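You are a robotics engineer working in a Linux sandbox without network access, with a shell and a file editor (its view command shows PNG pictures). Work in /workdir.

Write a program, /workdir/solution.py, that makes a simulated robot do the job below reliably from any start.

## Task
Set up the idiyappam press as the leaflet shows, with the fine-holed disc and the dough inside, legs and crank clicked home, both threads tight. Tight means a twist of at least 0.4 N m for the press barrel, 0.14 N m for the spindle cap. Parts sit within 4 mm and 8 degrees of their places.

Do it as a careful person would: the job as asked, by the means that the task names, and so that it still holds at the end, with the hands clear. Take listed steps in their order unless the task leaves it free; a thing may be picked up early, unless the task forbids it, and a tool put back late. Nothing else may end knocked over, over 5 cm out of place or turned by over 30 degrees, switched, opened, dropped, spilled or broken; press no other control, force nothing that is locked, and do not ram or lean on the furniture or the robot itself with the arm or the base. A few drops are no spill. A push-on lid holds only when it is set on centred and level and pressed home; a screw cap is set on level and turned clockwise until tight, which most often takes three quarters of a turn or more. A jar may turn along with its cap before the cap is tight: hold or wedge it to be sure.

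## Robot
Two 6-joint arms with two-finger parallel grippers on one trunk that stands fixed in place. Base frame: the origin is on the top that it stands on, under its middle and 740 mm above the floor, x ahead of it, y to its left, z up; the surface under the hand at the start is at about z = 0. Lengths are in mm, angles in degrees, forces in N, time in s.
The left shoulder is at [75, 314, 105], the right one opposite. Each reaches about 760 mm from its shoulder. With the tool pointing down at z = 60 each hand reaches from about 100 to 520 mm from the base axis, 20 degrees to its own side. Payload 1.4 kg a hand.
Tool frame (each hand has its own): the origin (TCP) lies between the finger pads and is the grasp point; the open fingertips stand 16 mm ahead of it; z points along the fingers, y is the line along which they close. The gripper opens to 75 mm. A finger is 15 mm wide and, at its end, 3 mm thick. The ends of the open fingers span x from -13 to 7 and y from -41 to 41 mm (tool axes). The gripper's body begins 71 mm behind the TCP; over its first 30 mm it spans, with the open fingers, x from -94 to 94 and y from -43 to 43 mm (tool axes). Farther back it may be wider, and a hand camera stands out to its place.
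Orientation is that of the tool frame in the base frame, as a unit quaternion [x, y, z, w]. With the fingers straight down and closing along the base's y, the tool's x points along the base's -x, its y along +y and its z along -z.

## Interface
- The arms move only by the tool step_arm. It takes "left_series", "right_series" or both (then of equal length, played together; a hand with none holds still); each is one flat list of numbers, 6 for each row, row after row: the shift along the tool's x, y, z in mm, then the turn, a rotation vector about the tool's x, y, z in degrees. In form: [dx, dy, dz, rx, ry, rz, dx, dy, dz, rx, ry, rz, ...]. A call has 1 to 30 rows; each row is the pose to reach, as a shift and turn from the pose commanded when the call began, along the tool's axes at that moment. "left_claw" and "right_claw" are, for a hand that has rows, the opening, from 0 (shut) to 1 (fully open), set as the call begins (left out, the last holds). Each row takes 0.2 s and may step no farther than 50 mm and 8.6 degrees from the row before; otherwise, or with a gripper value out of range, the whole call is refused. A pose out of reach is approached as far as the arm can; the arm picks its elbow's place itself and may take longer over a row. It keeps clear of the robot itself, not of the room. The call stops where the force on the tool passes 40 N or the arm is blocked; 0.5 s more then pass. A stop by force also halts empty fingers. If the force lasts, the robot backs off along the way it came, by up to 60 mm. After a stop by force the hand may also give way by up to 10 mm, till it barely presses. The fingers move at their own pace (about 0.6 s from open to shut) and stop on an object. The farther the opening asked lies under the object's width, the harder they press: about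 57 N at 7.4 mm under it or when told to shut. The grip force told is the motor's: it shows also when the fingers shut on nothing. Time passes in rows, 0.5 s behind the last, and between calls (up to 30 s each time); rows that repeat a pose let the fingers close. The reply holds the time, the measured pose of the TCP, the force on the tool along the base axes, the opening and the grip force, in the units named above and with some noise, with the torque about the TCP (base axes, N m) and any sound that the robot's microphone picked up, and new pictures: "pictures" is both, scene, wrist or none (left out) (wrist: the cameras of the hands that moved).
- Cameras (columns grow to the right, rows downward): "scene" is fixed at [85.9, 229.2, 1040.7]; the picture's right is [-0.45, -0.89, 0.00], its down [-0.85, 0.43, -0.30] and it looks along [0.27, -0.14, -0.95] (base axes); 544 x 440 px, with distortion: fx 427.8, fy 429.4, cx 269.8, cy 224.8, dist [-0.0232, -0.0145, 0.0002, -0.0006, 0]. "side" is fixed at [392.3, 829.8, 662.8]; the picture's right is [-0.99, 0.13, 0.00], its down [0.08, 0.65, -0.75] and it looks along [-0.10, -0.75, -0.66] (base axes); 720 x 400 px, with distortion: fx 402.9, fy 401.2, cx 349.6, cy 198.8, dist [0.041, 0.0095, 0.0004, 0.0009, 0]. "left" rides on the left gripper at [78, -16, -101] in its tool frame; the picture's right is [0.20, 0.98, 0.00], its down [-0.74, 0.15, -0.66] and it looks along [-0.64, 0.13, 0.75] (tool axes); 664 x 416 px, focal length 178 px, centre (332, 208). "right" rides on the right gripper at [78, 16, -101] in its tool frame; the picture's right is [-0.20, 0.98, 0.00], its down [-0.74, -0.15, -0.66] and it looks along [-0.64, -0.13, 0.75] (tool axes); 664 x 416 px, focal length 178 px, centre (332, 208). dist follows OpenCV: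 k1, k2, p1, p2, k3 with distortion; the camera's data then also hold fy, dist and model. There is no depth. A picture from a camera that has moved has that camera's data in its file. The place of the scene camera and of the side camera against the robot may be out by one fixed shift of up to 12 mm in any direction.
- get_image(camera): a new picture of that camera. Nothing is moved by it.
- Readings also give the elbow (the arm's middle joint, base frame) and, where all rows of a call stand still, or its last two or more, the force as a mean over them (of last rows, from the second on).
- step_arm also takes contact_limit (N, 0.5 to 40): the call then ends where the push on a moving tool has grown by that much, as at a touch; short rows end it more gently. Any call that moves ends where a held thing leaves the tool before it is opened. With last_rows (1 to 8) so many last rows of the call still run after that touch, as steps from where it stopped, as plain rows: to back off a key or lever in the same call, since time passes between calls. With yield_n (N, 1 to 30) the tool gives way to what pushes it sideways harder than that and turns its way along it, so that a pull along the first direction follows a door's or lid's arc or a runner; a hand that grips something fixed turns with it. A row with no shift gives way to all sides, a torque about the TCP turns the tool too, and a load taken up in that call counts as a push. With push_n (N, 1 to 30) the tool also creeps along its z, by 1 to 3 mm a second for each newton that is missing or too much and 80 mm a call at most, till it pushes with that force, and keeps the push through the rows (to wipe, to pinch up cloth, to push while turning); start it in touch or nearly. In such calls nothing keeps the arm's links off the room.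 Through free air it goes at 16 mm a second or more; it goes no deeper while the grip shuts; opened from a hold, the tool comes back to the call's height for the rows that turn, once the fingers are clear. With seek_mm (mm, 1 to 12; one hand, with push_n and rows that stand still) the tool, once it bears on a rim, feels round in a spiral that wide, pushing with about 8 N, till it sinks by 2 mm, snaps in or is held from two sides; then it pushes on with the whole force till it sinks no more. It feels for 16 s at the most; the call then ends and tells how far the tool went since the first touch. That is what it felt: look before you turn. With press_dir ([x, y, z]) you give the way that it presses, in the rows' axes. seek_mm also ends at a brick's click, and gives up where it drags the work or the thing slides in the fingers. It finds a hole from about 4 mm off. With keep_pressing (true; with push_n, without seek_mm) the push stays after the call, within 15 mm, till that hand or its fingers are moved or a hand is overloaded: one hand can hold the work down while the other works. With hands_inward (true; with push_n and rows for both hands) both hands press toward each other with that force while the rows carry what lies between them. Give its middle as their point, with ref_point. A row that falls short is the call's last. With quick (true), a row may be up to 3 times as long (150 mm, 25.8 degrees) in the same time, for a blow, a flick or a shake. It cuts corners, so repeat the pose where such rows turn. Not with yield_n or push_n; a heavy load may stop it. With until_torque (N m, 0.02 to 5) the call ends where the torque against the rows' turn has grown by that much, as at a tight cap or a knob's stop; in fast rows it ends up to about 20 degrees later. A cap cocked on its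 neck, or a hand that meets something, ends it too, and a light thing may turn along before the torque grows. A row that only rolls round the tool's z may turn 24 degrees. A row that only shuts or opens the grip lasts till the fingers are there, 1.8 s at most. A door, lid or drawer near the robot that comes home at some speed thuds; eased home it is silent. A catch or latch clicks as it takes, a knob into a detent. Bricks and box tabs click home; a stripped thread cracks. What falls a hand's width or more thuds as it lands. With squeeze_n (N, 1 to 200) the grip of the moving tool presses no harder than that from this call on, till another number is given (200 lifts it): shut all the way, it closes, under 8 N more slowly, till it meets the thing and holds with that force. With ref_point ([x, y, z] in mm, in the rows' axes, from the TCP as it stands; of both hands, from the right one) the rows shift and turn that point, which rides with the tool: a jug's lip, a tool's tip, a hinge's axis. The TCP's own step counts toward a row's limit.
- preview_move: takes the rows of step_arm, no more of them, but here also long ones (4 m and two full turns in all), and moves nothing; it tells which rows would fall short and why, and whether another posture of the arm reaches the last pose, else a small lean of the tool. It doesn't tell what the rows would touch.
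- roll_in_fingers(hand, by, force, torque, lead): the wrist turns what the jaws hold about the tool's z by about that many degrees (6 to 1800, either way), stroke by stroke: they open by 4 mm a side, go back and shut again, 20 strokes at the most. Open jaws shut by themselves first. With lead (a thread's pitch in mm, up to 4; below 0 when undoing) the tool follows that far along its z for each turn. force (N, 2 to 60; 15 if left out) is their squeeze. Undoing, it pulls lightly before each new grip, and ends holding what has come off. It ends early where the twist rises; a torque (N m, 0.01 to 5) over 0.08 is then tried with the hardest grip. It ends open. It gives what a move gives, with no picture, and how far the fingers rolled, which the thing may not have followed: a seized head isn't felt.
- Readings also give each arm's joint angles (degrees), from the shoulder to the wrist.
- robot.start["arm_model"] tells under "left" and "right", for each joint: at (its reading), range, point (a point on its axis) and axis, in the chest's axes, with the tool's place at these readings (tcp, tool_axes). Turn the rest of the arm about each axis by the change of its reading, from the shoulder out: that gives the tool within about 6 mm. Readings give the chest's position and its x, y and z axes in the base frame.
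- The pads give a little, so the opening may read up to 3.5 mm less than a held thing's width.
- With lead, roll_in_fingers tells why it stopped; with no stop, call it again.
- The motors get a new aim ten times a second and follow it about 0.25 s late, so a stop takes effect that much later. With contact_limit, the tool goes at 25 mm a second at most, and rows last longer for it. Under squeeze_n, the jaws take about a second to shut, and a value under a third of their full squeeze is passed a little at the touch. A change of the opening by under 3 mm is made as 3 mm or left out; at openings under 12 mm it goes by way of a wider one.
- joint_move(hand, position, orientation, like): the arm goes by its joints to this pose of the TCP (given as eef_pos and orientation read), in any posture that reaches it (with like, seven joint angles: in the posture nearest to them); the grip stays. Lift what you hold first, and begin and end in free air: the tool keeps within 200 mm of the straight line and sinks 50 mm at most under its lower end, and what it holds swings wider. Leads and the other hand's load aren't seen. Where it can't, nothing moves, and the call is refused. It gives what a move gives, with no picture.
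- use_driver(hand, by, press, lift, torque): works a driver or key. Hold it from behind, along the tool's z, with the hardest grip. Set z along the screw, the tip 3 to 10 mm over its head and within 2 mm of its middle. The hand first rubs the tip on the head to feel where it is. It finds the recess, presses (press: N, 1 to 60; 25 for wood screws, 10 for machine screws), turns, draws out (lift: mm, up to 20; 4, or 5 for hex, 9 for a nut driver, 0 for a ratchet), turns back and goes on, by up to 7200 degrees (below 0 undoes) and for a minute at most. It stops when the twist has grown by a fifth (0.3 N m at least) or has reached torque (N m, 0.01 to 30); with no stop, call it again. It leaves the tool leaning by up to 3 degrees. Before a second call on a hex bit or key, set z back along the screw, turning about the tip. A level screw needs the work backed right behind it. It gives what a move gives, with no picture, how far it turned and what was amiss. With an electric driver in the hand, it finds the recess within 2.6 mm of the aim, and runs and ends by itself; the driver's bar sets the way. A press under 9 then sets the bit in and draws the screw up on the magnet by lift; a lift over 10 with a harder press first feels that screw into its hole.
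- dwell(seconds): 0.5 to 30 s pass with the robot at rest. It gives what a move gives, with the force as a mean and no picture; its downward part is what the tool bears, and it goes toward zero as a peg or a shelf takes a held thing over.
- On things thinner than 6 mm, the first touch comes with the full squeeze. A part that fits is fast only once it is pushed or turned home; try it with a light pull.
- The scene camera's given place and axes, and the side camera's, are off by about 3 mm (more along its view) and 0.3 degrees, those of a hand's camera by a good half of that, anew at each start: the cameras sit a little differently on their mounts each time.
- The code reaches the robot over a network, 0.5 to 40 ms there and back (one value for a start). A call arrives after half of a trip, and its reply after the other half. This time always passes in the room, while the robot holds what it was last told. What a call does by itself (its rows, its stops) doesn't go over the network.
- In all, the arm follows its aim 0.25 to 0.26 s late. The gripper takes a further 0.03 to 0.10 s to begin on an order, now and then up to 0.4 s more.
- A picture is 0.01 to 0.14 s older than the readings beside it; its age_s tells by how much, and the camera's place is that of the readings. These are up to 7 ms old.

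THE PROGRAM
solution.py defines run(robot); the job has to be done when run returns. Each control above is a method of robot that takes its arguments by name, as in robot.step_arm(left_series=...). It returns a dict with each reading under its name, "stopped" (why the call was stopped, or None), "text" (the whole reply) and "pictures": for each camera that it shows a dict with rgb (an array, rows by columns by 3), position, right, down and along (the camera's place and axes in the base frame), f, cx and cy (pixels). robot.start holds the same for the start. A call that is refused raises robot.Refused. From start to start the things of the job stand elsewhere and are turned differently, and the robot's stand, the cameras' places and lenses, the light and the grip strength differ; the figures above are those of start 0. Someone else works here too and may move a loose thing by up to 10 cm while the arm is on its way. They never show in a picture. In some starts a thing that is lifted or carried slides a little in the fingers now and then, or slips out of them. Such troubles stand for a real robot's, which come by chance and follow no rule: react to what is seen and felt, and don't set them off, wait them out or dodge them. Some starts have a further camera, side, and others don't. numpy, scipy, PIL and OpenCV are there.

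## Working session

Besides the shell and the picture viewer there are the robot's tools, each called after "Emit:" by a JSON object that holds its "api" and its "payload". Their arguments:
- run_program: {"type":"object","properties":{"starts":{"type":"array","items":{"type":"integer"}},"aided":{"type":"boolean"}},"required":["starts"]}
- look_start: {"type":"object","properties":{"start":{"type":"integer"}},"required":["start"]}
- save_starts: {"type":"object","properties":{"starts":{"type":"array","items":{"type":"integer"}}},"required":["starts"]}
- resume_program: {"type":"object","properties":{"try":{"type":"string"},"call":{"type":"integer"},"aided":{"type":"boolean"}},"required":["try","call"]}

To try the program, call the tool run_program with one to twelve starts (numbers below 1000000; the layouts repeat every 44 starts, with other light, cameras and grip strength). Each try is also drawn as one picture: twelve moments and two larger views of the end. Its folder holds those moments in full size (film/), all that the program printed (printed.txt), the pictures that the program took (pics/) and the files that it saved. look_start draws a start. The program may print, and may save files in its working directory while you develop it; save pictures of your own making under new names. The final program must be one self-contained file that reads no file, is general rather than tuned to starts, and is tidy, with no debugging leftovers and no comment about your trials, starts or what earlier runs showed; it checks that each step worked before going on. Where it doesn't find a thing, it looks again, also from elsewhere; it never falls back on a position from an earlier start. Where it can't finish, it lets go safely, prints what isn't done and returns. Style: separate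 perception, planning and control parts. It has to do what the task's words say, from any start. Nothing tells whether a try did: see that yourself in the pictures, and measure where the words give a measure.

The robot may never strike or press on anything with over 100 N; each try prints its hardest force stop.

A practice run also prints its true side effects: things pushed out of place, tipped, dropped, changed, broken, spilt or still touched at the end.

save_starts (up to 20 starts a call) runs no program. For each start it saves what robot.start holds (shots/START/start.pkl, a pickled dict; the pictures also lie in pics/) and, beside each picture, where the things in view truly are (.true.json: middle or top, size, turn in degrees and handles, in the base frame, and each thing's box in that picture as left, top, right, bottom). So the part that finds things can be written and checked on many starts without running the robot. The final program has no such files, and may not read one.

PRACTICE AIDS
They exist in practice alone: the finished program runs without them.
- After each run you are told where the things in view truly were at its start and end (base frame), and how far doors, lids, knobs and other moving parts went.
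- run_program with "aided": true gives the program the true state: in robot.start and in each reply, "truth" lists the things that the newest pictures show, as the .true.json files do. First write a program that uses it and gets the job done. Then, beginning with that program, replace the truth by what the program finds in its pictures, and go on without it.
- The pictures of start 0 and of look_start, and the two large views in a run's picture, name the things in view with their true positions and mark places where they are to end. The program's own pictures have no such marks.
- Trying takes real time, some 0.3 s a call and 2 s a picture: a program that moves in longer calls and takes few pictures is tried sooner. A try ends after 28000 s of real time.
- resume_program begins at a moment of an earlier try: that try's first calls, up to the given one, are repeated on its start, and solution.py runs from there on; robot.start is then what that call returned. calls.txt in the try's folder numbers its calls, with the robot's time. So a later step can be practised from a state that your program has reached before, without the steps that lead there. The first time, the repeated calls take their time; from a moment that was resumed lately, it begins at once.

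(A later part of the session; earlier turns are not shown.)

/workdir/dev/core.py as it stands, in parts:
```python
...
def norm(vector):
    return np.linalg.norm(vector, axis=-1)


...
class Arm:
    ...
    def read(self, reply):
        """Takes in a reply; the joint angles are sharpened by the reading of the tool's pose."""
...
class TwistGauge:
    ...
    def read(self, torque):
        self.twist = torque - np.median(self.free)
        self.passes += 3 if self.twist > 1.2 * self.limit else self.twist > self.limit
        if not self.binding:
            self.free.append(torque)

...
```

```bash
cd /workdir && cat src/s20_models.py && cat dev/wrap.py dev/stop.py
```

```text
# ======================================================================================
# Models of the things: convex solids in each thing's own frame, z up from its foot
# ======================================================================================

LEG_CIRCLE = 62.0
LEG_SPOTS = [polar(LEG_CIRCLE, angle) for angle in (90, 210, 330)]


class Hull:
    """A convex solid that hides what lies behind it and stands in the way."""

    def __init__(self, corners, grown=0.0):
        self.corners = np.asarray(corners, float)
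        self.planes = np.unique(ConvexHull(self.corners).equations.round(3), axis=0)
        self.planes[:, 3] -= grown
        self.centre = (self.corners.min(0) + self.corners.max(0)) / 2
        self.radius = norm(self.corners - self.centre).max() + max(grown, 0.0)

    def hides(self, eye, points):
        rays = points - eye
        along = ((self.centre - eye) @ rays.T / (rays ** 2).sum(1)).clip(0, 1)
        hidden = norm(eye + along[:, None] * rays - self.centre) < self.radius
        if hidden.any():
            slope = rays[hidden] @ self.planes[:, :3].T
            slope[slope == 0] = 1e-9
            cut = -(self.planes[:, :3] @ eye + self.planes[:, 3]) / slope
            enter = np.where(slope < 0, cut, 0).max(1)
            hidden[hidden] = enter < np.where(slope > 0, cut, 1).min(1).clip(max=1)
        return hidden

    def distance(self, points):
        """How far the points lie outside at the least; below zero inside."""
        return (points @ self.planes[:, :3].T + self.planes[:, 3]).max(-1)


class Cup(Hull):
    """A round solid with a bore, into which one can look from above."""

    def __init__(self, corners, grown, bore):
        super().__init__(corners, grown)
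        self.bore, self.top = bore, self.corners[:, 2].max()

    def hides(self, eye, points):
        share = (eye[2] - self.top) / np.maximum(eye[2] - points[:, 2:], 1e-6)
        through = ((norm((eye + share * (points - eye))[:, :2]) < self.bore - 0.5)
                   & (norm(points[:, :2]) < self.bore) & (eye[2] > self.top))
        return super().hides(eye, points) & ~through


class Prism:
    """A convex polygon (or a single point) rounded by a radius and drawn up from z0 to z1."""

    def __init__(self, radius, z0, z1, colour=None, corners=((0, 0),), foot_radius=None,
                 frame=np.eye(4), edges="top foot sides", bore=None):
        self.radius, self.z0, self.z1, self.colour = radius, z0, z1, colour
        self.foot_radius = foot_radius or radius
        self.frame, self.edges = frame, edges
        self.corners = np.array([(x, y, 0.0) for x, y, *_ in corners])
        core, normal = self.outline(max(radius / 4, 1.0), straights=False)
        rims = apply(frame, np.vstack(self.rims(core, normal)))
        self.hull = Cup(rims, -0.4, bore) if bore else Hull(rims, -0.4)
        self.skin = self.skin_points(6.0, bore)

    def outline(self, step, straights=True):
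        """Core points and outward normals round the outline, counterclockwise."""
        count, core, angles = len(self.corners), [], []
        for i, corner in enumerate(self.corners):
            ahead = self.corners[(i + 1) % count] - corner
            first = bearing(corner - self.corners[i - 1]) - 90
            sweep = (bearing(ahead) - 90 - first) % 360 or 360
            steps = max(int(np.radians(sweep) * self.radius / step), int(sweep / 24), 2)
            core += [corner] * steps
            angles += list(first + sweep * np.arange(steps) / steps)
            steps = int(np.ceil(norm(ahead) / step)) if straights else int(count > 1)
            core += [corner + ahead * k / steps for k in range(steps)]
            angles += [first + sweep] * steps
        angles = np.radians(angles)
        return np.array(core), np.c_[np.cos(angles), np.sin(angles), 0 * angles]

    def rims(self, core, normal):
        return (core + normal * self.foot_radius + UP * self.z0,
                core + normal * self.radius + UP * self.z1)

    def skin_points(self, step, bore):
        """Points over the sides and the top."""
        foot, top = self.rims(*self.outline(step))
        middle = top.mean(0)
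        rings = [foot + (top - foot) * share
                 for share in np.linspace(0, 1, 2 + int((self.z1 - self.z0) / step))]
        shares = [bore / self.radius] if bore else np.arange(0, 1, 2 * step / norm(top - middle).max())
        rings += [middle + (top[::2] - middle) * share for share in shares]
        return apply(self.frame, np.vstack(rings))

    def contour(self, eye, step):
        """Points and tangents of the outline as seen from an eye."""
        eye = apply(inverse(self.frame), eye)
        core, normal = self.outline(step)
        foot, top = self.rims(core, normal)
        flare = (self.radius - self.foot_radius) / (self.z1 - self.z0)
        facing = ((eye - top) * (normal - flare * UP)).sum(1)
        tangent = np.cross(UP, normal)
        points, tangents = [np.zeros((0, 3))], [np.zeros((0, 3))]
        for name, rim, face_seen in (("top", top, eye[2] > self.z1), ("foot", foot, eye[2] < self.z0)):
            if name in self.edges:
                keep = (facing > 0) != face_seen
                if name == "top" and "crease" in self.edges:
                    keep |= facing > 0
                points.append(rim[keep])
                tangents.append(tangent[keep])
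        if "sides" in self.edges:
            count = int((self.z1 - self.z0) / step)
            for i in np.flatnonzero((facing > 0) != (np.roll(facing, 1) > 0)):
                share = facing[i] / (facing[i] - facing[i - 1])
                between = normal[i] + share * (normal[i - 1] - normal[i])
                low, high = self.rims(core[i], between / norm(between))
                points.append(low + np.outer((np.arange(count) + 0.5) / max(count, 1), high - low))
                tangents.append(np.tile((high - low) / norm(high - low), (count, 1)))
        return apply(self.frame, np.vstack(points)), np.vstack(tangents) @ self.frame[:3, :3].T

    def surface(self, count):
        """Points spread through the solid, which show its colour from any side."""
        core, normal = self.outline(max(self.radius / 3, 1.0))
        pick = np.linspace(0, len(core), count, endpoint=False).astype(int)
        spread = (np.arange(count) * 0.618) % 1
        rise = 0.15 + 0.8 * ((np.arange(count) * 0.382 + 0.3) % 1)
        middle = self.corners.mean(0)
        rim = core[pick] + normal[pick] * self.radius
        points = middle + (rim - middle) * (0.5 + 0.35 * spread[:, None])
        return apply(self.frame, points + np.outer(self.z0 + rise * (self.z1 - self.z0), UP))


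@dataclass
class Shape:
    solids: list
    holes: list = field(default_factory=list)      # (x, y, z, radius) of circles seen from above
    period: float = 0.0                            # yaw after which it looks the same; 0 if round

    def contour(self, eye, step):
        """Points and tangents of the outline that an eye sees, and the feature each belongs to."""
        parts = [solid.contour(eye, step) for solid in self.solids]
        for x, y, z, radius in self.holes:
            if eye[2] > z + 0.1 * np.hypot(eye[0] - x, eye[1] - y):
                count = max(int(2 * np.pi * radius / step), 20)
                angles = np.arange(count) * 2 * np.pi / count
                normal = np.c_[np.cos(angles), np.sin(angles), 0 * angles]
                parts.append((normal * radius + (x, y, z), np.cross(UP, normal)))
        source = np.repeat(np.arange(len(parts)), [len(points) for points, _ in parts])
        points, tangents = (np.vstack(arrays) for arrays in zip(*parts))
        seen = ~np.any([solid.hull.hides(eye, points) for solid in self.solids], axis=0)
        return points[seen], tangents[seen], source[seen]

    def core(self):
        """The part of the shape that is round about the axis of its first round solid."""
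        round_ones = [s for s in self.solids if len(s.corners) == 1 and s.frame[2, 2] == 1]
        axis = round_ones[0].corners[0]
        return Shape([solid for solid in round_ones if norm(solid.corners[0] - axis) < 1],
                     [hole for hole in self.holes if norm(hole[:2] - axis[:2]) < 1]), axis


def box_corners(half_x, half_y):
    return [(half_x, half_y), (-half_x, half_y), (-half_x, -half_y), (half_x, -half_y)]


SHAPES = {
    "tray": Shape([Prism(14.8, 1.8, 10.7, "dark", box_corners(135, 120))], period=180),
    "leaflet": Shape([Prism(1, 0, 2, "pale", box_corners(147.5, 209), edges="top crease",
                            frame=pose((69, 0, 131.5), rot([0, -62, 0])))], period=360),
    "leg stand": Shape([Prism(2, 0, 20, corners=box_corners(24, 10))]),
    "disc stand": Shape([Prism(16, 0, 14)]),
    "board": Shape([Prism(81.8, 0.8, 20, "yellow")],
                   [(x, y, 20, 5.2) for x, y, _ in LEG_SPOTS], period=120),
    "leg": Shape([Prism(5, 0, 13.4, edges=""), Prism(9.1, 13.4, 23.5, "black", edges="sides foot"),
                  Prism(6.95, 23.5, 82.7, edges="sides top crease"),
                  Prism(2.4, 82.7, 93.8, foot_radius=4.8, edges="top")]),
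    "lying leg": Shape([Prism(4, 0, 13.4, "pale", edges="sides"),
                        Prism(9.1, 13.4, 23.5, "black", edges="top foot sides crease"),
                        Prism(6.95, 23.5, 82.7, "pale", edges="sides"),
                        Prism(2.4, 82.7, 93.8, foot_radius=4.8, edges="top")]),
    "dish": Shape([Prism(49.3, 0, 18.8, "pale", foot_radius=44.5, edges="top crease", bore=48.5)],
                  [(0, 0, 18.9, 47.5)]),
    "bracket": Shape([Prism(12, 0, 4.5, "yellow", LEG_SPOTS, edges="top crease"),
                      Prism(29, 4.5, 21, "yellow", edges="top crease sides", bore=26)],
                     [(x, y, 4.5, 4.8) for x, y, _ in LEG_SPOTS] + [(0, 0, 21, 26)], period=120),
    "disc": Shape([Prism(23.85, 0, 4, "yellow", edges="top crease")]),
    "barrel": Shape([Prism(24, 0, 78.7, "yellow", edges="top sides", bore=20.7),
                     Prism(7.3, 32, 65.5, "dark", frame=pose((0, 0, 52), rot([0, 90, 0])),
                           edges="top sides")], [(0, 0, 79.2, 20.7)], period=360),
    "dough": Shape([Prism(19.1, 3.5, 51, "pale")]),
    "squeezed dough": Shape([Prism(15.5, 3.5, 51, "pale", [(3.6, 0), (-3.6, 0)])]),
    "piston": Shape([Prism(20, 0, 8.5, "yellow", edges="top crease"),
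                     Prism(6.3, 8.5, 23.2, "yellow", edges="top sides")]),
    "cap": Shape([Prism(29, 0, 14, "yellow", edges="top crease"),
                  Prism(10.6, 16, 24, "yellow", edges="foot sides"), Prism(5, 24, 54, edges="sides"),
                  Prism(8, 54, 57.5, edges="top foot"), Prism(4.2, 57.5, 69, edges="top sides")]),
    "crank": Shape([Prism(9.15, 12, 36, "red", [(56, 0)], edges="top sides"),
                    Prism(10.5, 0, 16, "pale", edges="top crease sides"),
                    Prism(5.5, 0, 3, None, [(10, 0), (56, 0)], edges="top")], period=360),
}


@dataclass(eq=False)
class Thing:
    kind: str
    pose: np.ndarray

    @property
    def shape(self):
        return SHAPES["lying leg" if self.kind == "leg" and self.fallen else self.kind]

    @property
    def place(self):
        return self.pose[:3, 3].copy()

    @property
    def fallen(self):
        return lean_of(self.pose) > 45

    def hulls(self):
        if self.kind == "tray":
            return []
        return [(solid.hull, self.pose) for solid in self.shape.solids]

    def skin(self):
        if self.kind == "tray":
            solid = self.shape.solids[0]
            core, normal = solid.outline(6.0)
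            return apply(self.pose, core + normal * (solid.radius - 3) + solid.z1 * UP)
        return apply(self.pose, np.vstack([solid.skin for solid in self.shape.solids]))

    def overlaps(self, other):
        """Whether the two would take up the same room."""
        return any((hull.distance(apply(inverse(frame), b.skin())) < 1).mean() > 0.15
                   for a, b in ((self, other), (other, self)) for hull, frame in a.hulls())


@dataclass(frozen=True)
class Handling:
    """How a part is gripped, and the heights of its foot over the table as it goes in."""

    height: float              # of the tool's tip over the foot
    width: float               # between the shut fingers
    opening: float             # of the fingers as they come
    parting: float             # of the fingers as they leave
    mass: float                # kg
    entry: float               # where it first meets the press
    inside: float              # below which it is safe to let it go
    let_go: float              # where the fingers part
    home: float                # where it ends
    push: int = 0              # the most that it is pushed with
    squeeze: float = 200.0
    offset: float = 0.0        # of the grip from the axis
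    flare: float = 0.0         # of the wall that is gripped


HANDLING = {
    "leg": Handling(68, 13, 40, 36, 0.10, 20, 15, 7, 7, push=20),
    "dish": Handling(14, 2.0, 25, 14, 0.06, 101, 32, 20, 20, push=3, offset=48, flare=9),
    "bracket": Handling(16, 57.3, 75, 75, 0.40, 101, 96, 90, 90, push=8),
    "disc": Handling(5, 45.6, 62, 58, 0.05, 113, 119, 113.5, 95),
    "barrel": Handling(72, 47, 68, 68, 0.30, 111, 108, 105, 99, push=12),
    "dough": Handling(46, 31.5, 55, 48, 0.07, 179, 160, 149, 99, squeeze=4),
    "piston": Handling(19, 12, 30, 20, 0.13, 179, 174, 164, 153, push=6),
    "cap": Handling(11.5, 57.3, 75, 75, 0.20, 179, 178, 175, 169, push=8),
    "crank": Handling(13, 20.5, 42, 40, 0.06, 239, 234, 227, 227, push=27),
}
CLICKING = ("leg", "crank")

Thread = collections.namedtuple("Thread", "twist push")    # N m to be felt; N that hold the press still
THREADS = {"barrel": Thread(0.46, 18.0), "cap": Thread(0.25, 8.0)}
PITCH = 2.0


@dataclass(frozen=True)
class Fall:
    """How a part lies when it has fallen over, and how it is gripped to be stood up."""

    lean: float                # of its axis from upright
    rights_itself: float       # the lean at which it may be let go
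    heights: tuple             # of grips along its axis; the first serves to stand it up
    grip: dict                 # what else differs from its usual handling
    rolls: tuple = (0,)        # about its axis, at which it rests
    props: tuple = (0,)        # further leans, with one end propped up on something


FALLS = {
    "leg": Fall(92, 0, (68, 50, 34), dict(opening=30, parting=34), props=(0, 12, -12)),
    "barrel": Fall(90, 6, (72, 32, 14), dict(opening=64), (75, -75)),
    "dough": Fall(90, 10, (34, 20), dict(opening=52, parting=55)),
    "piston": Fall(133, 57, (4,), dict(width=39, opening=54, parting=62)),
    "cap": Fall(114, 30, (9,), dict(opening=72)),
    "crank": Fall(90, 12, (26,), dict(width=18, opening=34, offset=56), (90, -90)),
}


def resting(kind, yaw, lean, roll):
    """The pose of a leaning part that has its middle over the origin and rests at height zero."""
    turn = Rotation.from_euler("ZYZ", (yaw, lean, roll), degrees=True).as_matrix()
    corners = np.vstack([solid.hull.corners for solid in SHAPES[kind].solids]) @ turn.T
    return pose(-np.r_[(corners.min(0) + corners.max(0))[:2] / 2, corners[:, 2].min()], turn)


def finger_hull(side, grown):
    """A shut finger in the tool frame, on the +y or the -y side."""
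    corners = [(7, 16.5, 3), (-8, 16.5, 3), (11, -57, 30), (-62, -35, 20), (-92, -57, 30)]
    return Hull([(x, side * y, z) for x, z, thick in corners for y in (0, thick)], grown)


FINGERS = {(side, grown): finger_hull(side, grown) for side in (1, -1) for grown in (0, 2)}
PALM = [Hull([(x, y, z) for x in (-94, 11) for y in (-48, 48) for z in (-57, -88)], grown=2.0),
        Hull([polar(31, a, z) - (44, 0, 0) for a in range(0, 360, 30) for z in (-88, -215)])]
CAMERA_STALKS = {side: Hull([(-20, y, z) for y in (-20, 20) for z in (-98, -120)]
                            + [(x, side * y, z) for x, z in ((85, -90), (104, -109), (85, -128))
                               for y in (2, 32)]) for side in (1, -1)}
TIP = np.array([-1.0, 0.0, 10.0])          # the point of the tool that is set on a part's axis
TIP_DEPTH = 8.0                            # how far the fingers reach below it


def gripper_hulls(gap, grown=0):
    """The fingers and the palm in the tool frame."""
    return ([(FINGERS[side, grown], pose((0, side * gap / 2, 0))) for side in (1, -1)]
            + [(hull, np.eye(4)) for hull in PALM])
# ---------------- development wrapper (never part of the final file) ----------------
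import os, pickle, time, traceback, sys, json
np.set_printoptions(precision=1, suppress=True, linewidth=220)
NAMES={'round press board':'board','noodle dish':'dish','three-cornered bracket':'bracket','rice dough roll':'dough','brass piston':'piston','press leg':'leg','press barrel':'barrel','spindle cap':'cap','press crank':'crank','dark tray':'tray','fine-holed disc':'disc','slotted disc':'disc','star-holed disc':'disc'}
class D: n=0;truth=[];job=None;depth=0;clock=0;views=0;rec=None
def say(*a):
    with open('out.txt','a') as f: print(f'{D.n:4d}','  '*D.depth,*[round(float(x),2) if isinstance(x,(float,np.floating)) else x for x in a],file=f)
def true_place(t):
    k=NAMES[t['name']];P=upright([*t['centre'][:2],t['foot_top_z'][0]],t['yaw'])
    return (P@pose([{'barrel':-21.5,'crank':-27}.get(k,0),-15.5*(k=='bracket'),0]))[:3,3]
def vs(th):
    c=[t for t in D.truth if NAMES.get(t['name'])==th.kind]
    if not c: return f'{th.kind}@{th.place}'
    t=min(c,key=lambda t:norm(true_place(t)-th.place))
    return f"{th.kind}@{th.place} err{th.place-true_place(t)} yaw{wrap(yaw_of(th.pose)-t['yaw'],th.shape.period or 1e-3):.1f} tilt {lean_of(th.pose):.1f}/{t.get('tilt')}"
class Proxy:
    def __init__(s,robot): s._r=robot;s.start=robot.start;s.Refused=robot.Refused
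    def __getattr__(s,name):
        def f(**kw):
            D.n+=1
            try: r=getattr(s._r,name)(**kw)
            except s.Refused as e: say('REFUSED',name,e);raise
            if r.get('truth') and name=='get_image': D.truth=r['truth']
            D.clock=r.get('clock',D.clock)
            ex=[l for l in r['text'].split('\n') if not l.startswith(('left_','right_','chest','clock')) and 'joints allow' not in l]
            if name!='get_image' and ex: say('>',ex)
            pickle.dump((D.n,name,kw,{k:v for k,v in r.items() if k not in('pictures','text')}),D.rec);D.rec.flush()
            return r
        return f
def hook(cls,name,before=None,after=None,nest=False):
    g=getattr(cls,name) if cls else globals()[name]
    def f(*a,**k):
        if before: before(*a,**k)
        D.depth+=nest
        try: r=g(*a,**k)
        finally: D.depth-=nest
        if after: after(r,*a,**k)
        return r
    setattr(cls,name,f) if cls else globals().__setitem__(name,f)
def snap(f,extra=None):
    j=D.job;r=j.body.robot;j.body.robot=None
    pickle.dump((D.n,j,extra),open(f,'wb'));j.body.robot=r
def saved_view(v,arm):
    j=D.job;os.makedirs('views',exist_ok=True)
    things=[(t.kind,t.pose) for t in j.bench.things] if j.bench else []
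    pickle.dump(dict(n=D.n,arm=arm.name,links=arm.links(),trim=arm.trim,gap=arm.gap,mount=arm.rig.mount,errors=arm.rig.errors,tints=arm.rig.table_tints,things=things,press=[t in j.bench.press for t in j.bench.things] if j.bench else [],held=(j.bench.things.index(arm.held),arm.taken) if arm.held else None,truth=D.truth,f=v.focal,c=v.centre,dist=v.dist),open(f'views/{D.n}.pkl','wb'))
hook(Arm,'view',after=saved_view)
hook(Arm,'approach',after=lambda r,a,T,p=TIP,*x,**k:say('approach z',apply(T,p)[2],'miss',apply(a.tool,p)-apply(T,p),rotvec(a.tool[:3,:3]@T[:3,:3].T),'F',a.force,'gap',a.gap))
hook(Arm,'press',after=lambda r,a,T,F,*x,**k:say('press',F,'hd',heading_of(T[-1]),'lag',wrap(heading_of(a.tool)-heading_of(T[-1])),'miss',apply(a.tool,TIP)-apply(T[-1],TIP),'z',(a.tool@a.grip)[2,3] if a.held else apply(a.tool,TIP)[2],'F',a.force,'M',a.torque[2],'gap',a.gap))
hook(Arm,'set_fingers',after=lambda r,a,g,*x,**k:say('fingers',g,'->',a.gap))
hook(Job,'travel',after=lambda r,j,a,T,*x,**k:say('travel',a.name,apply(T,TIP),round(heading_of(T)),round(tilt_of(T)),'gap',a.gap))
hook(Bench,'sight',after=lambda r,b,v,S,*x:say('sight_press' if S[0].kind=='board' else 'sight_part',r,vs(S[0]),*(('|',vs(S[-1])) if len(S)>1 else ()),'trim',v.jitter*10))
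hook(Bench,'sight_fitted',after=lambda r,b,v,p,*x:say('sight_fitted',r,vs(p),'off',p.place-b.seat_of(p)[:3,3]))
hook(None,'sight_held',after=lambda r,v,k,g,d:say('sight_held',r[0],(v.tool@r[1]-v.tool@g)[:3,3],rotvec(v.tool@r[1]@inverse(v.tool@g))))
def slide(r,j,a,*x):
    t=[t for t in D.truth if NAMES.get(t['name'])==a.held.kind];b=[t for t in D.truth if t['name']=='round press board']
    if not t or not b: return
    t=min(t,key=lambda t:norm(true_place(t)-a.held.place));off=j.bench.board.place-true_place(b[0]);P=a.tool@a.taken
    mid=np.array((0,0,47*(a.held.kind=='leg')));e=rot([0,0,heading_of(a.tool)]).T@(true_place(t)+off+mid-apply(P,mid))
    G=a.tool@a.grip;say('TRUE-taken',e,'tilt',t['tilt'],lean_of(P),'TRUE-grip',rot([0,0,heading_of(a.tool)]).T@(true_place(t)+off+mid-apply(G,mid)),lean_of(G))
    if norm(e)>(7 if a.held.kind=='dish' else 4.5): print('SLID?',D.n,a.held.kind,e,t['tilt'])
hook(Job,'sight_both',after=slide)
hook(Job,'survey',after=lambda r,j:[say('found',vs(t)) for t in j.bench.things]+[say(a.name,a.rig.errors) for a in j.arms]+[say('cpu',time.process_time())])
def begin(j,kind):
    n=len(j.bench.press)-1+len(j.tight);say('=== STEP',n,kind,'clock',D.clock,'cpu',time.process_time())
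    if not os.path.exists(f'step{n}.pkl'): snap(f'step{n}.pkl')
hook(Job,'fit_part',before=begin);hook(Job,'screw',before=begin)
hook(Job,'put_down',before=lambda j,a,e:say('PUT DOWN',e[:3,3],lean_of(e)))
def stock(j,c):
    D.before={id(t):t for t in j.bench.things};say('LOOK AGAIN',c)
def stocked(r,j,c):
    say('stock cpu',time.process_time(),'missing',{k:j.bench.missing(k) for k in KIT if j.bench.missing(k)})
    for t in j.bench.things:
        if id(t) not in D.before or t.kind=='board': say('NEW',vs(t))
    for t in D.truth:
        if t.get('tilt',0)>5 and t['name'] in NAMES: say('TIPPED',t['name'],t['centre'],t['tilt'],t['foot_top_z']);print('TIPPED',D.n,t['name'],t['centre'],t['tilt'])
hook(Job,'look_again',before=stock,after=stocked)
hook(Bench,'take_stock',before=lambda b,V,S:pickle.dump((b,V,D.truth,S),open(f'stock{D.n}.pkl','wb')))
_init=Setback.__init__
def _setback(s,*a): Exception.__init__(s,*a);say('!!! SETBACK',*a)
Setback.__init__=_setback
_work=Job.work
def work(j):
    try: _work(j);say('END clock',D.clock,'cpu',time.process_time())
    except Exception: say(traceback.format_exc());snap('fail.pkl');raise
Job.work=work
_run,_Job=run,Job
def run(robot):
    D.rec=open('rec.pkl','wb');p=Proxy(robot)
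    sys.modules['__main__'].__dict__.update({k:v for k,v in globals().items() if isinstance(v,type)})
    import types;m=types.ModuleType(Job.__module__);m.__dict__.update(globals());sys.modules[Job.__module__]=m
    init=Job.__init__
    def new(j,r):
        D.job=j
        if os.path.exists('/workdir/dev/resume.json') and 'scene' not in robot.start.get('pictures',{}):
            d,first=json.load(open('/workdir/dev/resume.json'))
            D.n,old,_=pickle.load(open(f'/workdir/runs/{d}/step{first}.pkl','rb'));j.__dict__.update(old.__dict__);j.body.robot=r
        else: init(j,r)
    Job.__init__=new
    try: _run(p)
    finally: Job.__init__=init
def routed(c,arm,space,hulls,a,b):
    w=[a,*c];m=min(space.clearance(arm.rig.chain(p+(q-p)*s)[2],hulls) for p,q in zip(w,w[1:]) for s in np.linspace(0,1,9))
    if m<4 and D.job.bench: say('TIGHT ROUTE',m,len(c))
hook(None,'route',after=routed)
class Done(BaseException): pass
def _stop(j,kind):
    if kind=='barrel': raise Done
hook(Job,'fit_part',before=_stop)
_run2=run
def run(robot):
    try: _run2(robot)
    except Done: pass
```

```bash
cd /workdir && grep -n "STEP" runs/046_start34/out.txt | head -12; awk '/STEP 5 disc/{f=1} /STEP 6/{f=0} f' runs/046_start34/out.txt | cut -c1-210 | head -60; cat tmp/m3.py; cat tools/dv.py
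```

```text
44:  50  === STEP 0 leg clock 107.7 cpu 51.29
75:  76  === STEP 1 leg clock 169.0 cpu 52.73
107: 103  === STEP 2 leg clock 202.8 cpu 54.34
138: 129  === STEP 3 dish clock 234.7 cpu 55.9
177: 164  === STEP 4 bracket clock 276.3 cpu 58.1
204: 187  === STEP 5 disc clock 305.0 cpu 60.36
249: 240  === STEP 5 disc clock 404.7 cpu 77.2
255: 242  === STEP 6 barrel clock 420.8 cpu 78.07
409: 399  === STEP 6 barrel clock 643.9 cpu 95.35
563: 558  === STEP 6 barrel clock 872.1 cpu 113.27
715: 717  === STEP 6 barrel clock 1099.3 cpu 131.8
860: 862  === STEP 6 barrel clock 1308.5 cpu 149.04
 187  === STEP 5 disc clock 305.0 cpu 60.36
 188  travel left [106.  561.7 234.9] 78 24 gap 75.0
 189  travel right [ 253.3 -169.1   64. ] 34 16 gap 62.0
 190  sight_part 0.84 disc@[ 253.1 -169.3   14.2] err[-1.9  2.7  0.2] yaw-0.0 tilt 0.0/0 trim [-0.2  3.4 -1.  -2.3 -0.6 -1.1]
 191  approach z 52.51 miss [-1.4 -0.1 -0.8] [-0.2 -0.1  0.1] F [ 1.4 -0.4  0.6] gap 62.0
 192  approach z 40.85 miss [-0.5 -0.5  0.5] [-0.3 -0.1  0.3] F [-0.8  0.   1.7] gap 62.0
 193  approach z 29.18 miss [ 0.1 -1.3 -0. ] [-0.3 -0.   0.2] F [-0.6  1.4  2.7] gap 62.0
 194  sight_part 0.84 disc@[ 252.9 -169.3   14.3] err[-2.1  2.7  0.3] yaw-0.0 tilt 0.0/0 trim [ 0.9  5.1 -2.4 -2.7 -0.9  0.6]
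 195  approach z 24.25 miss [-0.4 -0.1 -0.4] [-0.1  0.1  0.3] F [1.6 0.  1. ] gap 62.0
 196  approach z 19.25 miss [-0.1 -0.3  0.4] [-0.1  0.1  0.2] F [-0.1 -0.5  1.1] gap 62.0
 197  fingers 0 -> 45.6
 199  travel right [361.6  70.9 132.9] 51 16 gap 45.6
 201  sight_held 0.62 [ 0.4  0.3 -0.2] [-0.7  0.7 -0. ]
 201  sight_press 0.48 board@[362.1  71.5  -0. ] err[-0.9  2.5 -0. ] yaw-0.6 tilt 0.0/0 | bracket@[362.   71.2  90. ] err[-0.5  2.2  0. ] yaw0.3 tilt 0.0/0 trim [-0.3 -1.2  3.3 -0.5 -1.5  0.3]
 201  TRUE-taken [ 0.5 -0.  -1.4] tilt 1 0.69 TRUE-grip [ 0.   0.2 -1.1] 0.39
 202  approach z 123.0 miss [ 0.4 -1.2 -3.1] [-0.   0.2  0. ] F [5.4 6.  2. ] gap 45.6
 203  approach z 118.0 miss [-0.3 -0.1 -2.5] [0.  0.1 0.2] F [5.2 6.1 2.8] gap 45.6
 204  sight_held 0.65 [-0.1 -0.1 -1.2] [ 3.3 -2.9 -0.5]
 204  sight_press 0.45 board@[362.2  71.5  -0. ] err[-0.8  2.5 -0. ] yaw-0.7 tilt 0.0/0 | bracket@[362.1  71.1  90. ] err[-0.5  2.2  0. ] yaw0.2 tilt 0.0/0 trim [-0.1 -0.8  3.8 -1.8 -2.   0.6]
 204  TRUE-taken [ 0.7 -0.6 -1.3] tilt 1 0.98 TRUE-grip [ 0.8 -0.7 -0.1] 5.37
 205  approach z 113.5 miss [2.7 4.9 1.1] [ 1.8 -1.3 -0.4] F [ -8.  -10.2  -5.8] gap 45.6
 206  press 0.0 hd 51.24 lag -0.0 miss [1.6 1.3 0.7] z 115.24 F [3.7 5.3 1.9] M -0.02 gap 45.6
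 207  fingers 58 -> 57.7
 210  sight_press 0.41 board@[363.4  73.4  -0. ] err[ 0.4  4.4 -0. ] yaw-0.4 tilt 0.0/0 | bracket@[363.3  73.1  90. ] err[0.7 4.1 0. ] yaw0.5 tilt 0.0/0 trim [-1.6  2.   2.4 -0.7 -3.6 -1.7]
 210  sight_fitted 0.28 disc@[363.9  72.5  95.6] err[-0.1  1.5 11.6] yaw0.0 tilt 0.5/35 off [ 0.7 -0.5  0.6]
 210  !!! SETBACK the disc does not show in its place
 212  travel right [ 117.5 -523.   221.4] -78 17 gap 57.7
 212  LOOK AGAIN 12
 213  travel left [253.2 471.  165. ] -31 30 gap 75.0
 215  travel left [293.9 295.6 165. ] -1 28 gap 75.0
 217  travel left [413.  146.7 165. ] -82 24 gap 75.0
 219  travel left [227.6 144.1 230. ] -43 22 gap 75.0
 221  travel left [305.3  73.8 165. ] 25 28 gap 75.0
 223  travel left [ 250.3 -136.9  165. ] -66 28 gap 75.0
 225  travel left [106.  561.7 234.9] 78 24 gap 75.0
 226  travel right [ 293.6 -367.2  165. ] 58 28 gap 74.7
 228  travel right [ 292.9 -272.2  165. ] 7 28 gap 74.7
 230  travel right [ 409.8 -164.9  165. ] 80 10 gap 74.7
 232  travel right [ 265.2 -169.7  165. ] -42 28 gap 74.7
 234  travel right [294.5  73.1 165. ] 58 28 gap 74.7
 236  travel right [230.6 115.2 165. ] 10 24 gap 74.7
 239  travel right [ 117.5 -523.   221.4] -78 17 gap 74.7
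 240  stock cpu 77.19 missing {'disc': 1}
 240  NEW board@[362.1  71.8  -0. ] err[-0.9  2.8 -0. ] yaw-0.5 tilt 0.0/0
 240  TIPPED fine-holed disc [364.0, 71.0, 104.0] 35 [84.0, 125.0]
 240  === STEP 5 disc clock 404.7 cpu 77.2
 241  travel left [362.   71.4 133. ] -37 10 gap 75.0
 242  sight_press 0.62 board@[361.9  71.4  -0. ] err[-1.1  2.4 -0. ] yaw-0.4 tilt 0.0/0 | bracket@[361.7  71.   90. ] err[-0.8  2.1 -0. ] yaw0.5 tilt 0.0/0 trim [ 0.7  1.  -1.9  0.8 -1.1 -1.7]
 242  sight_fitted 0.33 disc@[360.9  72.4  94.3] err[-3.1  1.4 10.3] yaw0.0 tilt 1.6/35 off [-0.8  1.4 -0.7]
 242  sight_press 0.62 board@[361.9  71.4  -0. ] err[-1.1  2.4 -0. ] yaw-0.4 tilt 0.0/0 | bracket@[361.7  71.   90. ] err[-0.8  2.1 -0. ] yaw0.5 tilt 0.0/0 trim [ 0.7  1.  -1.9  0.7 -1.2 -1.7]
 242  sight_fitted 0.32 disc@[360.9  72.4  94.3] err[-3.1  1.4 10.3] yaw0.0 tilt 1.5/35 off [-0.8  1.4 -0.7]
import sys;sys.path.insert(0,'tmp')
from jb import *
import re
pos=[];neg=[]
for f in sorted(glob.glob('runs/03[3-7]*/out.txt')+glob.glob('runs/04[0135]*/out.txt')):
    d=f.split('/')[1];L=open(f).read()
    for n in re.findall(r'(\d+) +sight_fitted [\d.]+ disc@',L)[-1:]:
        v=loadview(d,int(n));B=v.bench;p=B.fitted('disc')
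        if not p: continue
        p=p[0];B.press.remove(p);B.sight(v,B.press,PRESS_PLAY,[p]);p.pose=B.seat_of(p);pos.append(round(B.sight_fitted(v,p),2))
        v=loadview(d,[m for m in numbers(d) if m<int(n)][-2]);B=v.bench
        if v.held is None: continue
        B.sight(v,B.press,PRESS_PLAY,[v.held]);neg.append(round(B.sight_fitted(v,B.seated('disc')),2))
print(len(pos),sorted(pos)[:10],sorted(neg)[-6:])
"""dev helpers on top of core"""
import sys,pickle,json,glob,time
sys.path.insert(0,'/workdir/dev');sys.path.insert(0,'/workdir/tools')
from core import *
np.set_printoptions(precision=2,suppress=True,linewidth=200)
NAMES={'round press board':'board','noodle dish':'dish','three-cornered bracket':'bracket','rice dough roll':'dough','brass piston':'piston','press leg':'leg','press barrel':'barrel','spindle cap':'cap','press crank':'crank','dark tray':'tray','fine-holed disc':'disc','slotted disc':'disc','star-holed disc':'disc'}
def from_truth(T):
    out=[]
    for t in T:
        if t['name'] not in NAMES: continue
        k=NAMES[t['name']];P=upright([*t['centre'][:2],t['foot_top_z'][0]],t['yaw'])
        P=P@pose([{'barrel':-21.5,'crank':-27}.get(k,0),-15.5*(k=='bracket'),0])
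        th=Thing(k,P);th.name=t['name'];out.append(th)
    return out
def virtual(view,X,half=60,s=6,things=(),others=(),gamma=.7,up=UP):
    c=view.eye;X=np.array(X,float);z=X-c;D=norm(z);z=z/D
    x=np.cross(z,up);x/=norm(x);y=np.cross(z,x)
    n=int(half*s);g=(np.arange(2*n)-n)/s;u,v=np.meshgrid(g,g)
    im=sample(view.image,view.project(X+u[...,None]*x+v[...,None]*y),cv2.INTER_CUBIC)[:,:,::-1]
    im=np.ascontiguousarray((255*(im.clip(0,255)/255)**gamma).astype(np.uint8))
    for th in things:
        p,_=view.contour(th,[*things,*others],2000);w=apply(th.pose,p)-c
        for a in np.c_[w@x,w@y]/(w@z)[:,None]*D*s+n: cv2.circle(im,(int(round(a[0])),int(round(a[1]))),1 if s>3 else 0,(255,0,255),-1)
    return im
def overlay(view,things,s=1):
    im=cv2.resize(np.ascontiguousarray((255*(view.image[:,:,::-1].clip(0,255)/255)**.7).astype(np.uint8)),None,fx=s,fy=s)
    for th in things:
        p,_=view.contour(th,things,2000)
        for a in (view.project(apply(th.pose,p))+.5)*s-.5: cv2.circle(im,(int(round(a[0])),int(round(a[1]))),0,(255,0,255),-1)
    return im
def sheet(ims,cols,f='/workdir/tmp/a.png'):
    H=max(i.shape[0] for i in ims);W=max(i.shape[1] for i in ims)
    ims=[np.pad(i,((0,H-i.shape[0]),(0,W-i.shape[1]),(0,0))) for i in ims]
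    while len(ims)%cols: ims.append(ims[0]*0)
    cv2.imwrite(f,np.vstack([np.hstack(ims[r:r+cols]) for r in range(0,len(ims),cols)]))
def label(im,t): cv2.putText(im,str(t),(4,14),0,.45,(0,0,255));return im
KIN={'left':Kinematics([60,300,105]),'right':Kinematics([60,-300,105])}
def oldviews(run,lenses,tags=None):
    import kin
    log,pics=pickle.load(open(run+'/log.pkl','rb'));V=[]
    for p in pics:
        h=p['cam']
        if h not in KIN or (tags and p['tag'] not in tags): continue
        st=p['state'];K=KIN[h];T=pose(st[h+'_eef_pos'],Rotation.from_quat(st[h+'_orientation']).as_matrix())
        if h not in lenses: lenses[h]=Rig(inverse(T)@camera_pose(p),K)
        L=lenses[h];q=(K.joints(T)+kin.canon(h,st[h+'_joint angles']))/2
        drag=np.tanh((kin.ik(h,*p['cmd'][h])-q)/.15)
        v=View(p,L,q+L.bend(q,drag));v.own_hulls=gripper_hulls(np.eye(4),st[h+'_finger_gap']);v.h=h;v.tag=p['tag'];V.append(v)
    return V
def survey(s,run='020'):
    D=pickle.load(open(f'/workdir/runs/{run}_start{s}/survey.pkl','rb'));V=[];T=[];rigs={}
    for d in D:
        if d['h']=='scene': v=View(d['pic'],Rig(camera_pose(d['pic'])))
        else:
            if d['h'] not in rigs: rigs[d['h']]=Rig(d['rig'].mount,KIN[d['h']])
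            v=View(d['pic'],rigs[d['h']],d['links'],gripper_hulls(d['gap'],2))
        v.h=d['h'];v.gap=d.get('gap');V.append(v)
        for t in d['truth']:
            if not any(o['name']==t['name'] and o['centre']==t['centre'] for o in T): T.append(t)
    return V,rigs,from_truth(T)
def loadview(d,n):
    """rebuild a hand's view of a run, with the things as they were believed before the fit"""
    s=pickle.load(open(f'/workdir/runs/{d}/views/{n}.pkl','rb'))
    num=lambda x:int(x.split('/')[-1].split('_')[0].split('.')[0])
    P=sorted([x for h in('left','right') for x in glob.glob(f"/workdir/runs/{d}/pics/*_{h}.png")],key=num);N=sorted(map(num,glob.glob(f'/workdir/runs/{d}/views/*')))
    f=P[N.index(n)-len(N)]
    pic=dict(rgb=cv2.imread(f)[:,:,::-1],f=s['f'][0],fy=s['f'][1],cx=s['c'][0]+.5,cy=s['c'][1]+.5,dist=s['dist'])
    rig=Rig(s['mount'],KIN[s['arm']]);rig.errors[:]=s['errors'];rig.table_tints=s['tints']
    v=View(pic,rig,s['links'],gripper_hulls(s['gap'],2));v.jitter=s['trim'].copy();v.update()
    T=[Thing(k,p.copy()) for k,p in s['things']];B=Bench.__new__(Bench)
    B.trays=[t for t in T if t.kind=='tray'];B.press=[t for t,p in zip(T,s['press']) if p];B.loose=[t for t in T if t not in B.trays+B.press];B.spares=[]
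    v.bench=B;v.held=None;v.truth=s['truth'];v.gap=s['gap'];v.n=n
    if s['held']: v.held=T[s['held'][0]];v.grip=s['held'][1].copy();v.held.pose=v.tool@v.grip
    return v
def crop(v,X,half=70,s=4,things=(),others=(),gamma=.7):
    c=v.project(np.array(X,float)).round().astype(int);g=(np.arange(2*half*s)+.5)/s-half-.5
    px=np.stack(np.meshgrid(g+c[0],g+c[1]),-1)
    im=np.ascontiguousarray((255*(sample(v.image,px,cv2.INTER_CUBIC)[:,:,::-1].clip(0,255)/255)**gamma).astype(np.uint8))
    for th in things:
        p,_=v.contour(th,[*things,*others],2000)
        for a in (v.project(apply(th.pose,p))-c+half+.5)*s-.5: cv2.circle(im,(int(round(a[0])),int(round(a[1]))),1,(255,0,255),-1)
    return im
def true_place(t):
    k=NAMES[t['name']];P=upright([*t['centre'][:2],t['foot_top_z'][0]],t['yaw'])
    return (P@pose([{'barrel':-21.5,'crank':-27}.get(k,0),-15.5*(k=='bracket'),0]))[:3,3]
def true_of(v,th):
    c=[t for t in v.truth if NAMES.get(t['name'])==th.kind]
    return min(c,key=lambda t:norm(true_place(t)-th.place)) if c else None
def numbers(d): return sorted(int(x.split('/')[-1][:-4]) for x in glob.glob(f'/workdir/runs/{d}/views/*'))
```

```bash
cd /workdir && cat > tmp/n1.py <<'E'
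import re,glob,numpy as np
rows=[]
for f in sorted(glob.glob('runs/03[3-9]*/out.txt')+glob.glob('runs/04*/out.txt')):
    d=f.split('/')[1];L=open(f).read()
    for m in re.finditer(r'=== STEP 5 disc.*?(?==== STEP|\Z)',L,re.S):
        s=m.group(0)
        a=re.findall(r'approach z 113\.5 miss \[([^\]]*)\] \[([^\]]*)\]',s)
        if not a: continue
        h=re.findall(r'sight_held ([\d.]+) \[([^\]]*)\] \[([^\]]*)\]',s)
        t=re.findall(r'TRUE-taken \[([^\]]*)\] tilt (\S+) (\S+) TRUE-grip \[([^\]]*)\] (\S+)',s)
        q=re.findall(r'sight_fitted ([\d.]+) .*?tilt \S+/(\S+)',s)
        tr=re.findall(r'travel (\w+) \[([^\]]*)\] (\S+) (\S+) gap 4',s)
        v=lambda x:np.array(x.split(),float)
        mi=v(a[-1][0]);pr=re.findall(r'press 0.0 hd \S+ lag \S+ miss \[([^\]]*)\] z (\S+)',s)
        p=v(tr[-1][1]) if tr else np.zeros(3);r=np.hypot(p[0]-60,p[1]-(300 if tr and tr[-1][0]=='left' else -300))
        print(d[:12].ljust(13),f'r{r:.0f} t{tr[-1][3] if tr else 0:>2}','miss %.1f'%np.hypot(*mi[:2]),'+rel %.1f'%np.hypot(*(mi+v(pr[0][0]))[:2]) if pr else '', 'sw',[round(float(np.linalg.norm(v(x[2]))),1) for x in h],'sink',[float(v(x[1])[2]) for x in h],'true',[x[1] for x in t],q[:1])
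E
python tmp/n1.py | cut -c1-150
```

```text
035_start265  r332 t 3 miss 0.9 +rel 1.1 sw [1.2, 1.0] sink [-0.8, -0.8] true ['0', '1'] [('0.57', '0')]
035_start266  r303 t 4 miss 1.8 +rel 1.4 sw [0.4, 0.2] sink [-0.6, -0.6] true ['1', '0'] [('0.65', '0')]
035_start268  r304 t 4 miss 0.2 +rel 2.2 sw [0.5, 0.5] sink [-0.8, -0.8] true ['0', '1'] [('0.63', '0')]
035_start269  r323 t 4 miss 0.1 +rel 0.2 sw [0.6, 0.6] sink [-0.2, -0.2] true ['0', '0'] [('0.62', '0')]
035_start272  r379 t22 miss 0.9 +rel 2.6 sw [4.0, 4.1] sink [0.4, 0.2] true ['1', '5'] [('0.72', '0')]
035_start273  r316 t 4 miss 0.9 +rel 2.3 sw [0.4, 0.4] sink [-0.4, -0.4] true ['1', '0'] [('0.61', '0')]
035_start274  r313 t 4 miss 0.6 +rel 0.4 sw [0.6, 0.6] sink [-0.3, -0.2] true ['1', '1'] [('0.6', '0')]
035_start275  r291 t 4 miss 0.4 +rel 0.6 sw [1.1, 1.1] sink [-0.9, -0.9] true ['1', '1'] [('0.56', '0')]
036_start320  r304 t 4 miss 1.1 +rel 0.9 sw [0.9, 0.9] sink [-0.7, -0.4] true ['0', '5'] [('0.54', '0')]
036_start321  r306 t 4 miss 0.8 +rel 1.0 sw [0.5, 0.5] sink [-0.4, -0.5] true ['1', '1'] [('0.65', '0')]
036_start324  r302 t 4 miss 0.8 +rel 2.9 sw [0.8, 0.7] sink [-0.6, -0.7] true ['0', '1'] [('0.52', '0')]
036_start325  r307 t 4 miss 0.1 +rel 0.1 sw [0.8, 0.6] sink [-0.7, -0.7] true ['0', '1'] [('0.68', '0')]
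036_start326  r336 t 7 miss 0.4 +rel 0.4 sw [0.3, 0.7] sink [-0.5, -0.5] true ['1', '1'] [('0.62', '0')]
036_start327  r361 t16 miss 1.9 +rel 2.8 sw [0.1, 0.1] sink [-0.0, 0.0] true ['1', '5'] [('0.69', '0')]
037_start309  r338 t 4 miss 0.4 +rel 0.8 sw [0.4, 0.4] sink [-0.5, -0.4] true ['1', '1'] [('0.51', '0')]
037_start310  r311 t 4 miss 0.8 +rel 0.3 sw [0.6, 0.4] sink [-0.6, -0.6] true ['1', '1'] [('0.67', '0')]
037_start311  r389 t 6 miss 3.0 +rel 2.8 sw [1.1, 4.4] sink [-0.3, -1.4] true ['1', '1'] [('0.3', '31')]
037_start312  r294 t 4 miss 1.4 +rel 1.9 sw [0.6, 0.4] sink [-0.3, -0.4] true ['0', '1'] [('0.65', '0')]
037_start313  r323 t 4 miss 0.2 +rel 0.2 sw [0.6, 0.5] sink [-0.4, -0.3] true ['1', '1'] [('0.65', '0')]
037_start322  r338 t19 miss 0.9 +rel 1.3 sw [0.2, 0.1] sink [0.0, 0.1] true ['0', '0'] [('0.69', '0')]
037_start323  r286 t 3 miss 0.4 +rel 0.2 sw [1.3, 1.0] sink [-0.4, -0.3] true ['1', '1'] [('0.6', '0')]
037_start326  r337 t 7 miss 1.3 +rel 1.6 sw [0.3, 4.3] sink [-0.7, -1.9] true ['0', '0'] [('0.7', '0')]
040_start20   r303 t 4 miss 0.5 +rel 0.6 sw [1.6, 1.3] sink [-0.4, -0.1] true ['1', '1'] [('0.49', '0')]
040_start21   r364 t16 miss 0.8 +rel 1.1 sw [0.3, 0.3] sink [-0.5, -1.0] true ['1', '1'] [('0.77', '0')]
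040_start22   r386 t16 miss 1.4 +rel 1.6 sw [5.0, 0.4] sink [-2.0, -0.4] true ['1', '5'] [('0.79', '0')]
040_start23   r267 t 4 miss 0.7 +rel 0.7 sw [1.3, 4.3] sink [-0.6, -1.8] true ['0', '1'] [('0.44', '0')]
040_start24   r323 t 4 miss 1.0 +rel 1.5 sw [1.1, 1.1] sink [-0.5, -0.5] true ['1', '1'] [('0.54', '0')]
040_start25   r294 t 4 miss 0.1 +rel 0.6 sw [3.4, 3.6] sink [0.5, 0.5] true ['1', '3'] [('0.58', '0')]
041_start26   r269 t 4 miss 0.1 +rel 0.5 sw [1.2, 4.4] sink [-1.0, -2.1] true ['1', '2'] [('0.51', '0')]
041_start28   r313 t 4 miss 0.7 +rel 0.8 sw [1.0, 0.9] sink [-0.8, -0.9] true ['0', '1'] [('0.61', '0')]
041_start29   r474 t19 miss 0.4 +rel 1.7 sw [0.8, 1.0] sink [-0.4, -0.2] true ['1', '1'] [('0.64', '0')]
041_start30   r306 t 4 miss 0.4 +rel 0.9 sw [0.8, 0.7] sink [-0.5, -0.4] true ['1', '1'] [('0.63', '0')]
041_start31   r315 t 4 miss 1.2 +rel 1.1 sw [0.8, 4.5] sink [-0.6, -1.5] true ['1', '1'] [('0.48', '0')]
043_start115  r369 t 4 miss 0.7 +rel 1.0 sw [0.5, 0.5] sink [-0.2, -0.1] true ['1', '0'] [('0.65', '0')]
043_start353  r345 t 4 miss 0.5 +rel 0.1 sw [0.4, 0.6] sink [-0.5, -0.4] true ['0', '0'] [('0.65', '0')]
043_start357  r324 t 4 miss 1.5 +rel 1.1 sw [0.7, 5.4] sink [-0.5, -2.2] true ['0', '1'] [('0.6', '0')]
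043_start71   r386 t 4 miss 1.0 +rel 2.1 sw [1.1, 4.3] sink [-0.7, -1.7] true ['1', '1'] [('0.59', '0')]
045_start34   r238 t26 miss 48.5 +rel 48.3 sw [0.9, 4.6, 10.1, 9.4] sink [-0.2, -0.9, -0.6, -0.7] true ['2', '1'] []
045_start34   r237 t27 miss 54.8 +rel 54.6 sw [0.9, 4.2, 11.3, 6.3] sink [-0.0, -0.8, -0.3, -1.0] true ['1', '1'] []
045_start34   r239 t26 miss 45.4 +rel 44.2 sw [1.0, 4.5, 10.0, 15.1] sink [-0.3, -1.0, -10.9, -6.4] true ['1', '1'] []
045_start34   r381 t19 miss 1.5 +rel 1.6 sw [0.6, 0.6] sink [-0.1, -0.1] true ['1', '1'] [('0.71', '0')]
046_start159  r363 t 4 miss 1.6 +rel 1.6 sw [0.6, 0.6] sink [-0.3, -0.3] true ['1', '1'] [('0.6', '0')]
046_start22   r386 t15 miss 0.2 +rel 0.8 sw [0.3, 4.9] sink [-0.3, -1.4] true ['1', '1'] [('0.74', '0')]
046_start34   r478 t16 miss 5.6 +rel 7.5 sw [1.0, 4.4] sink [-0.2, -1.2] true ['1', '1'] [('0.28', '35')]
046_start66   r373 t16 miss 0.5 +rel 1.3 sw [0.3, 0.4] sink [-0.3, -0.2] true ['1', '0'] [('0.75', '0')]
046_start78   r477 t16 miss 0.7 +rel 0.8 sw [0.7, 0.5] sink [-0.1, 0.1] true ['1', '1'] [('0.69', '0')]
```

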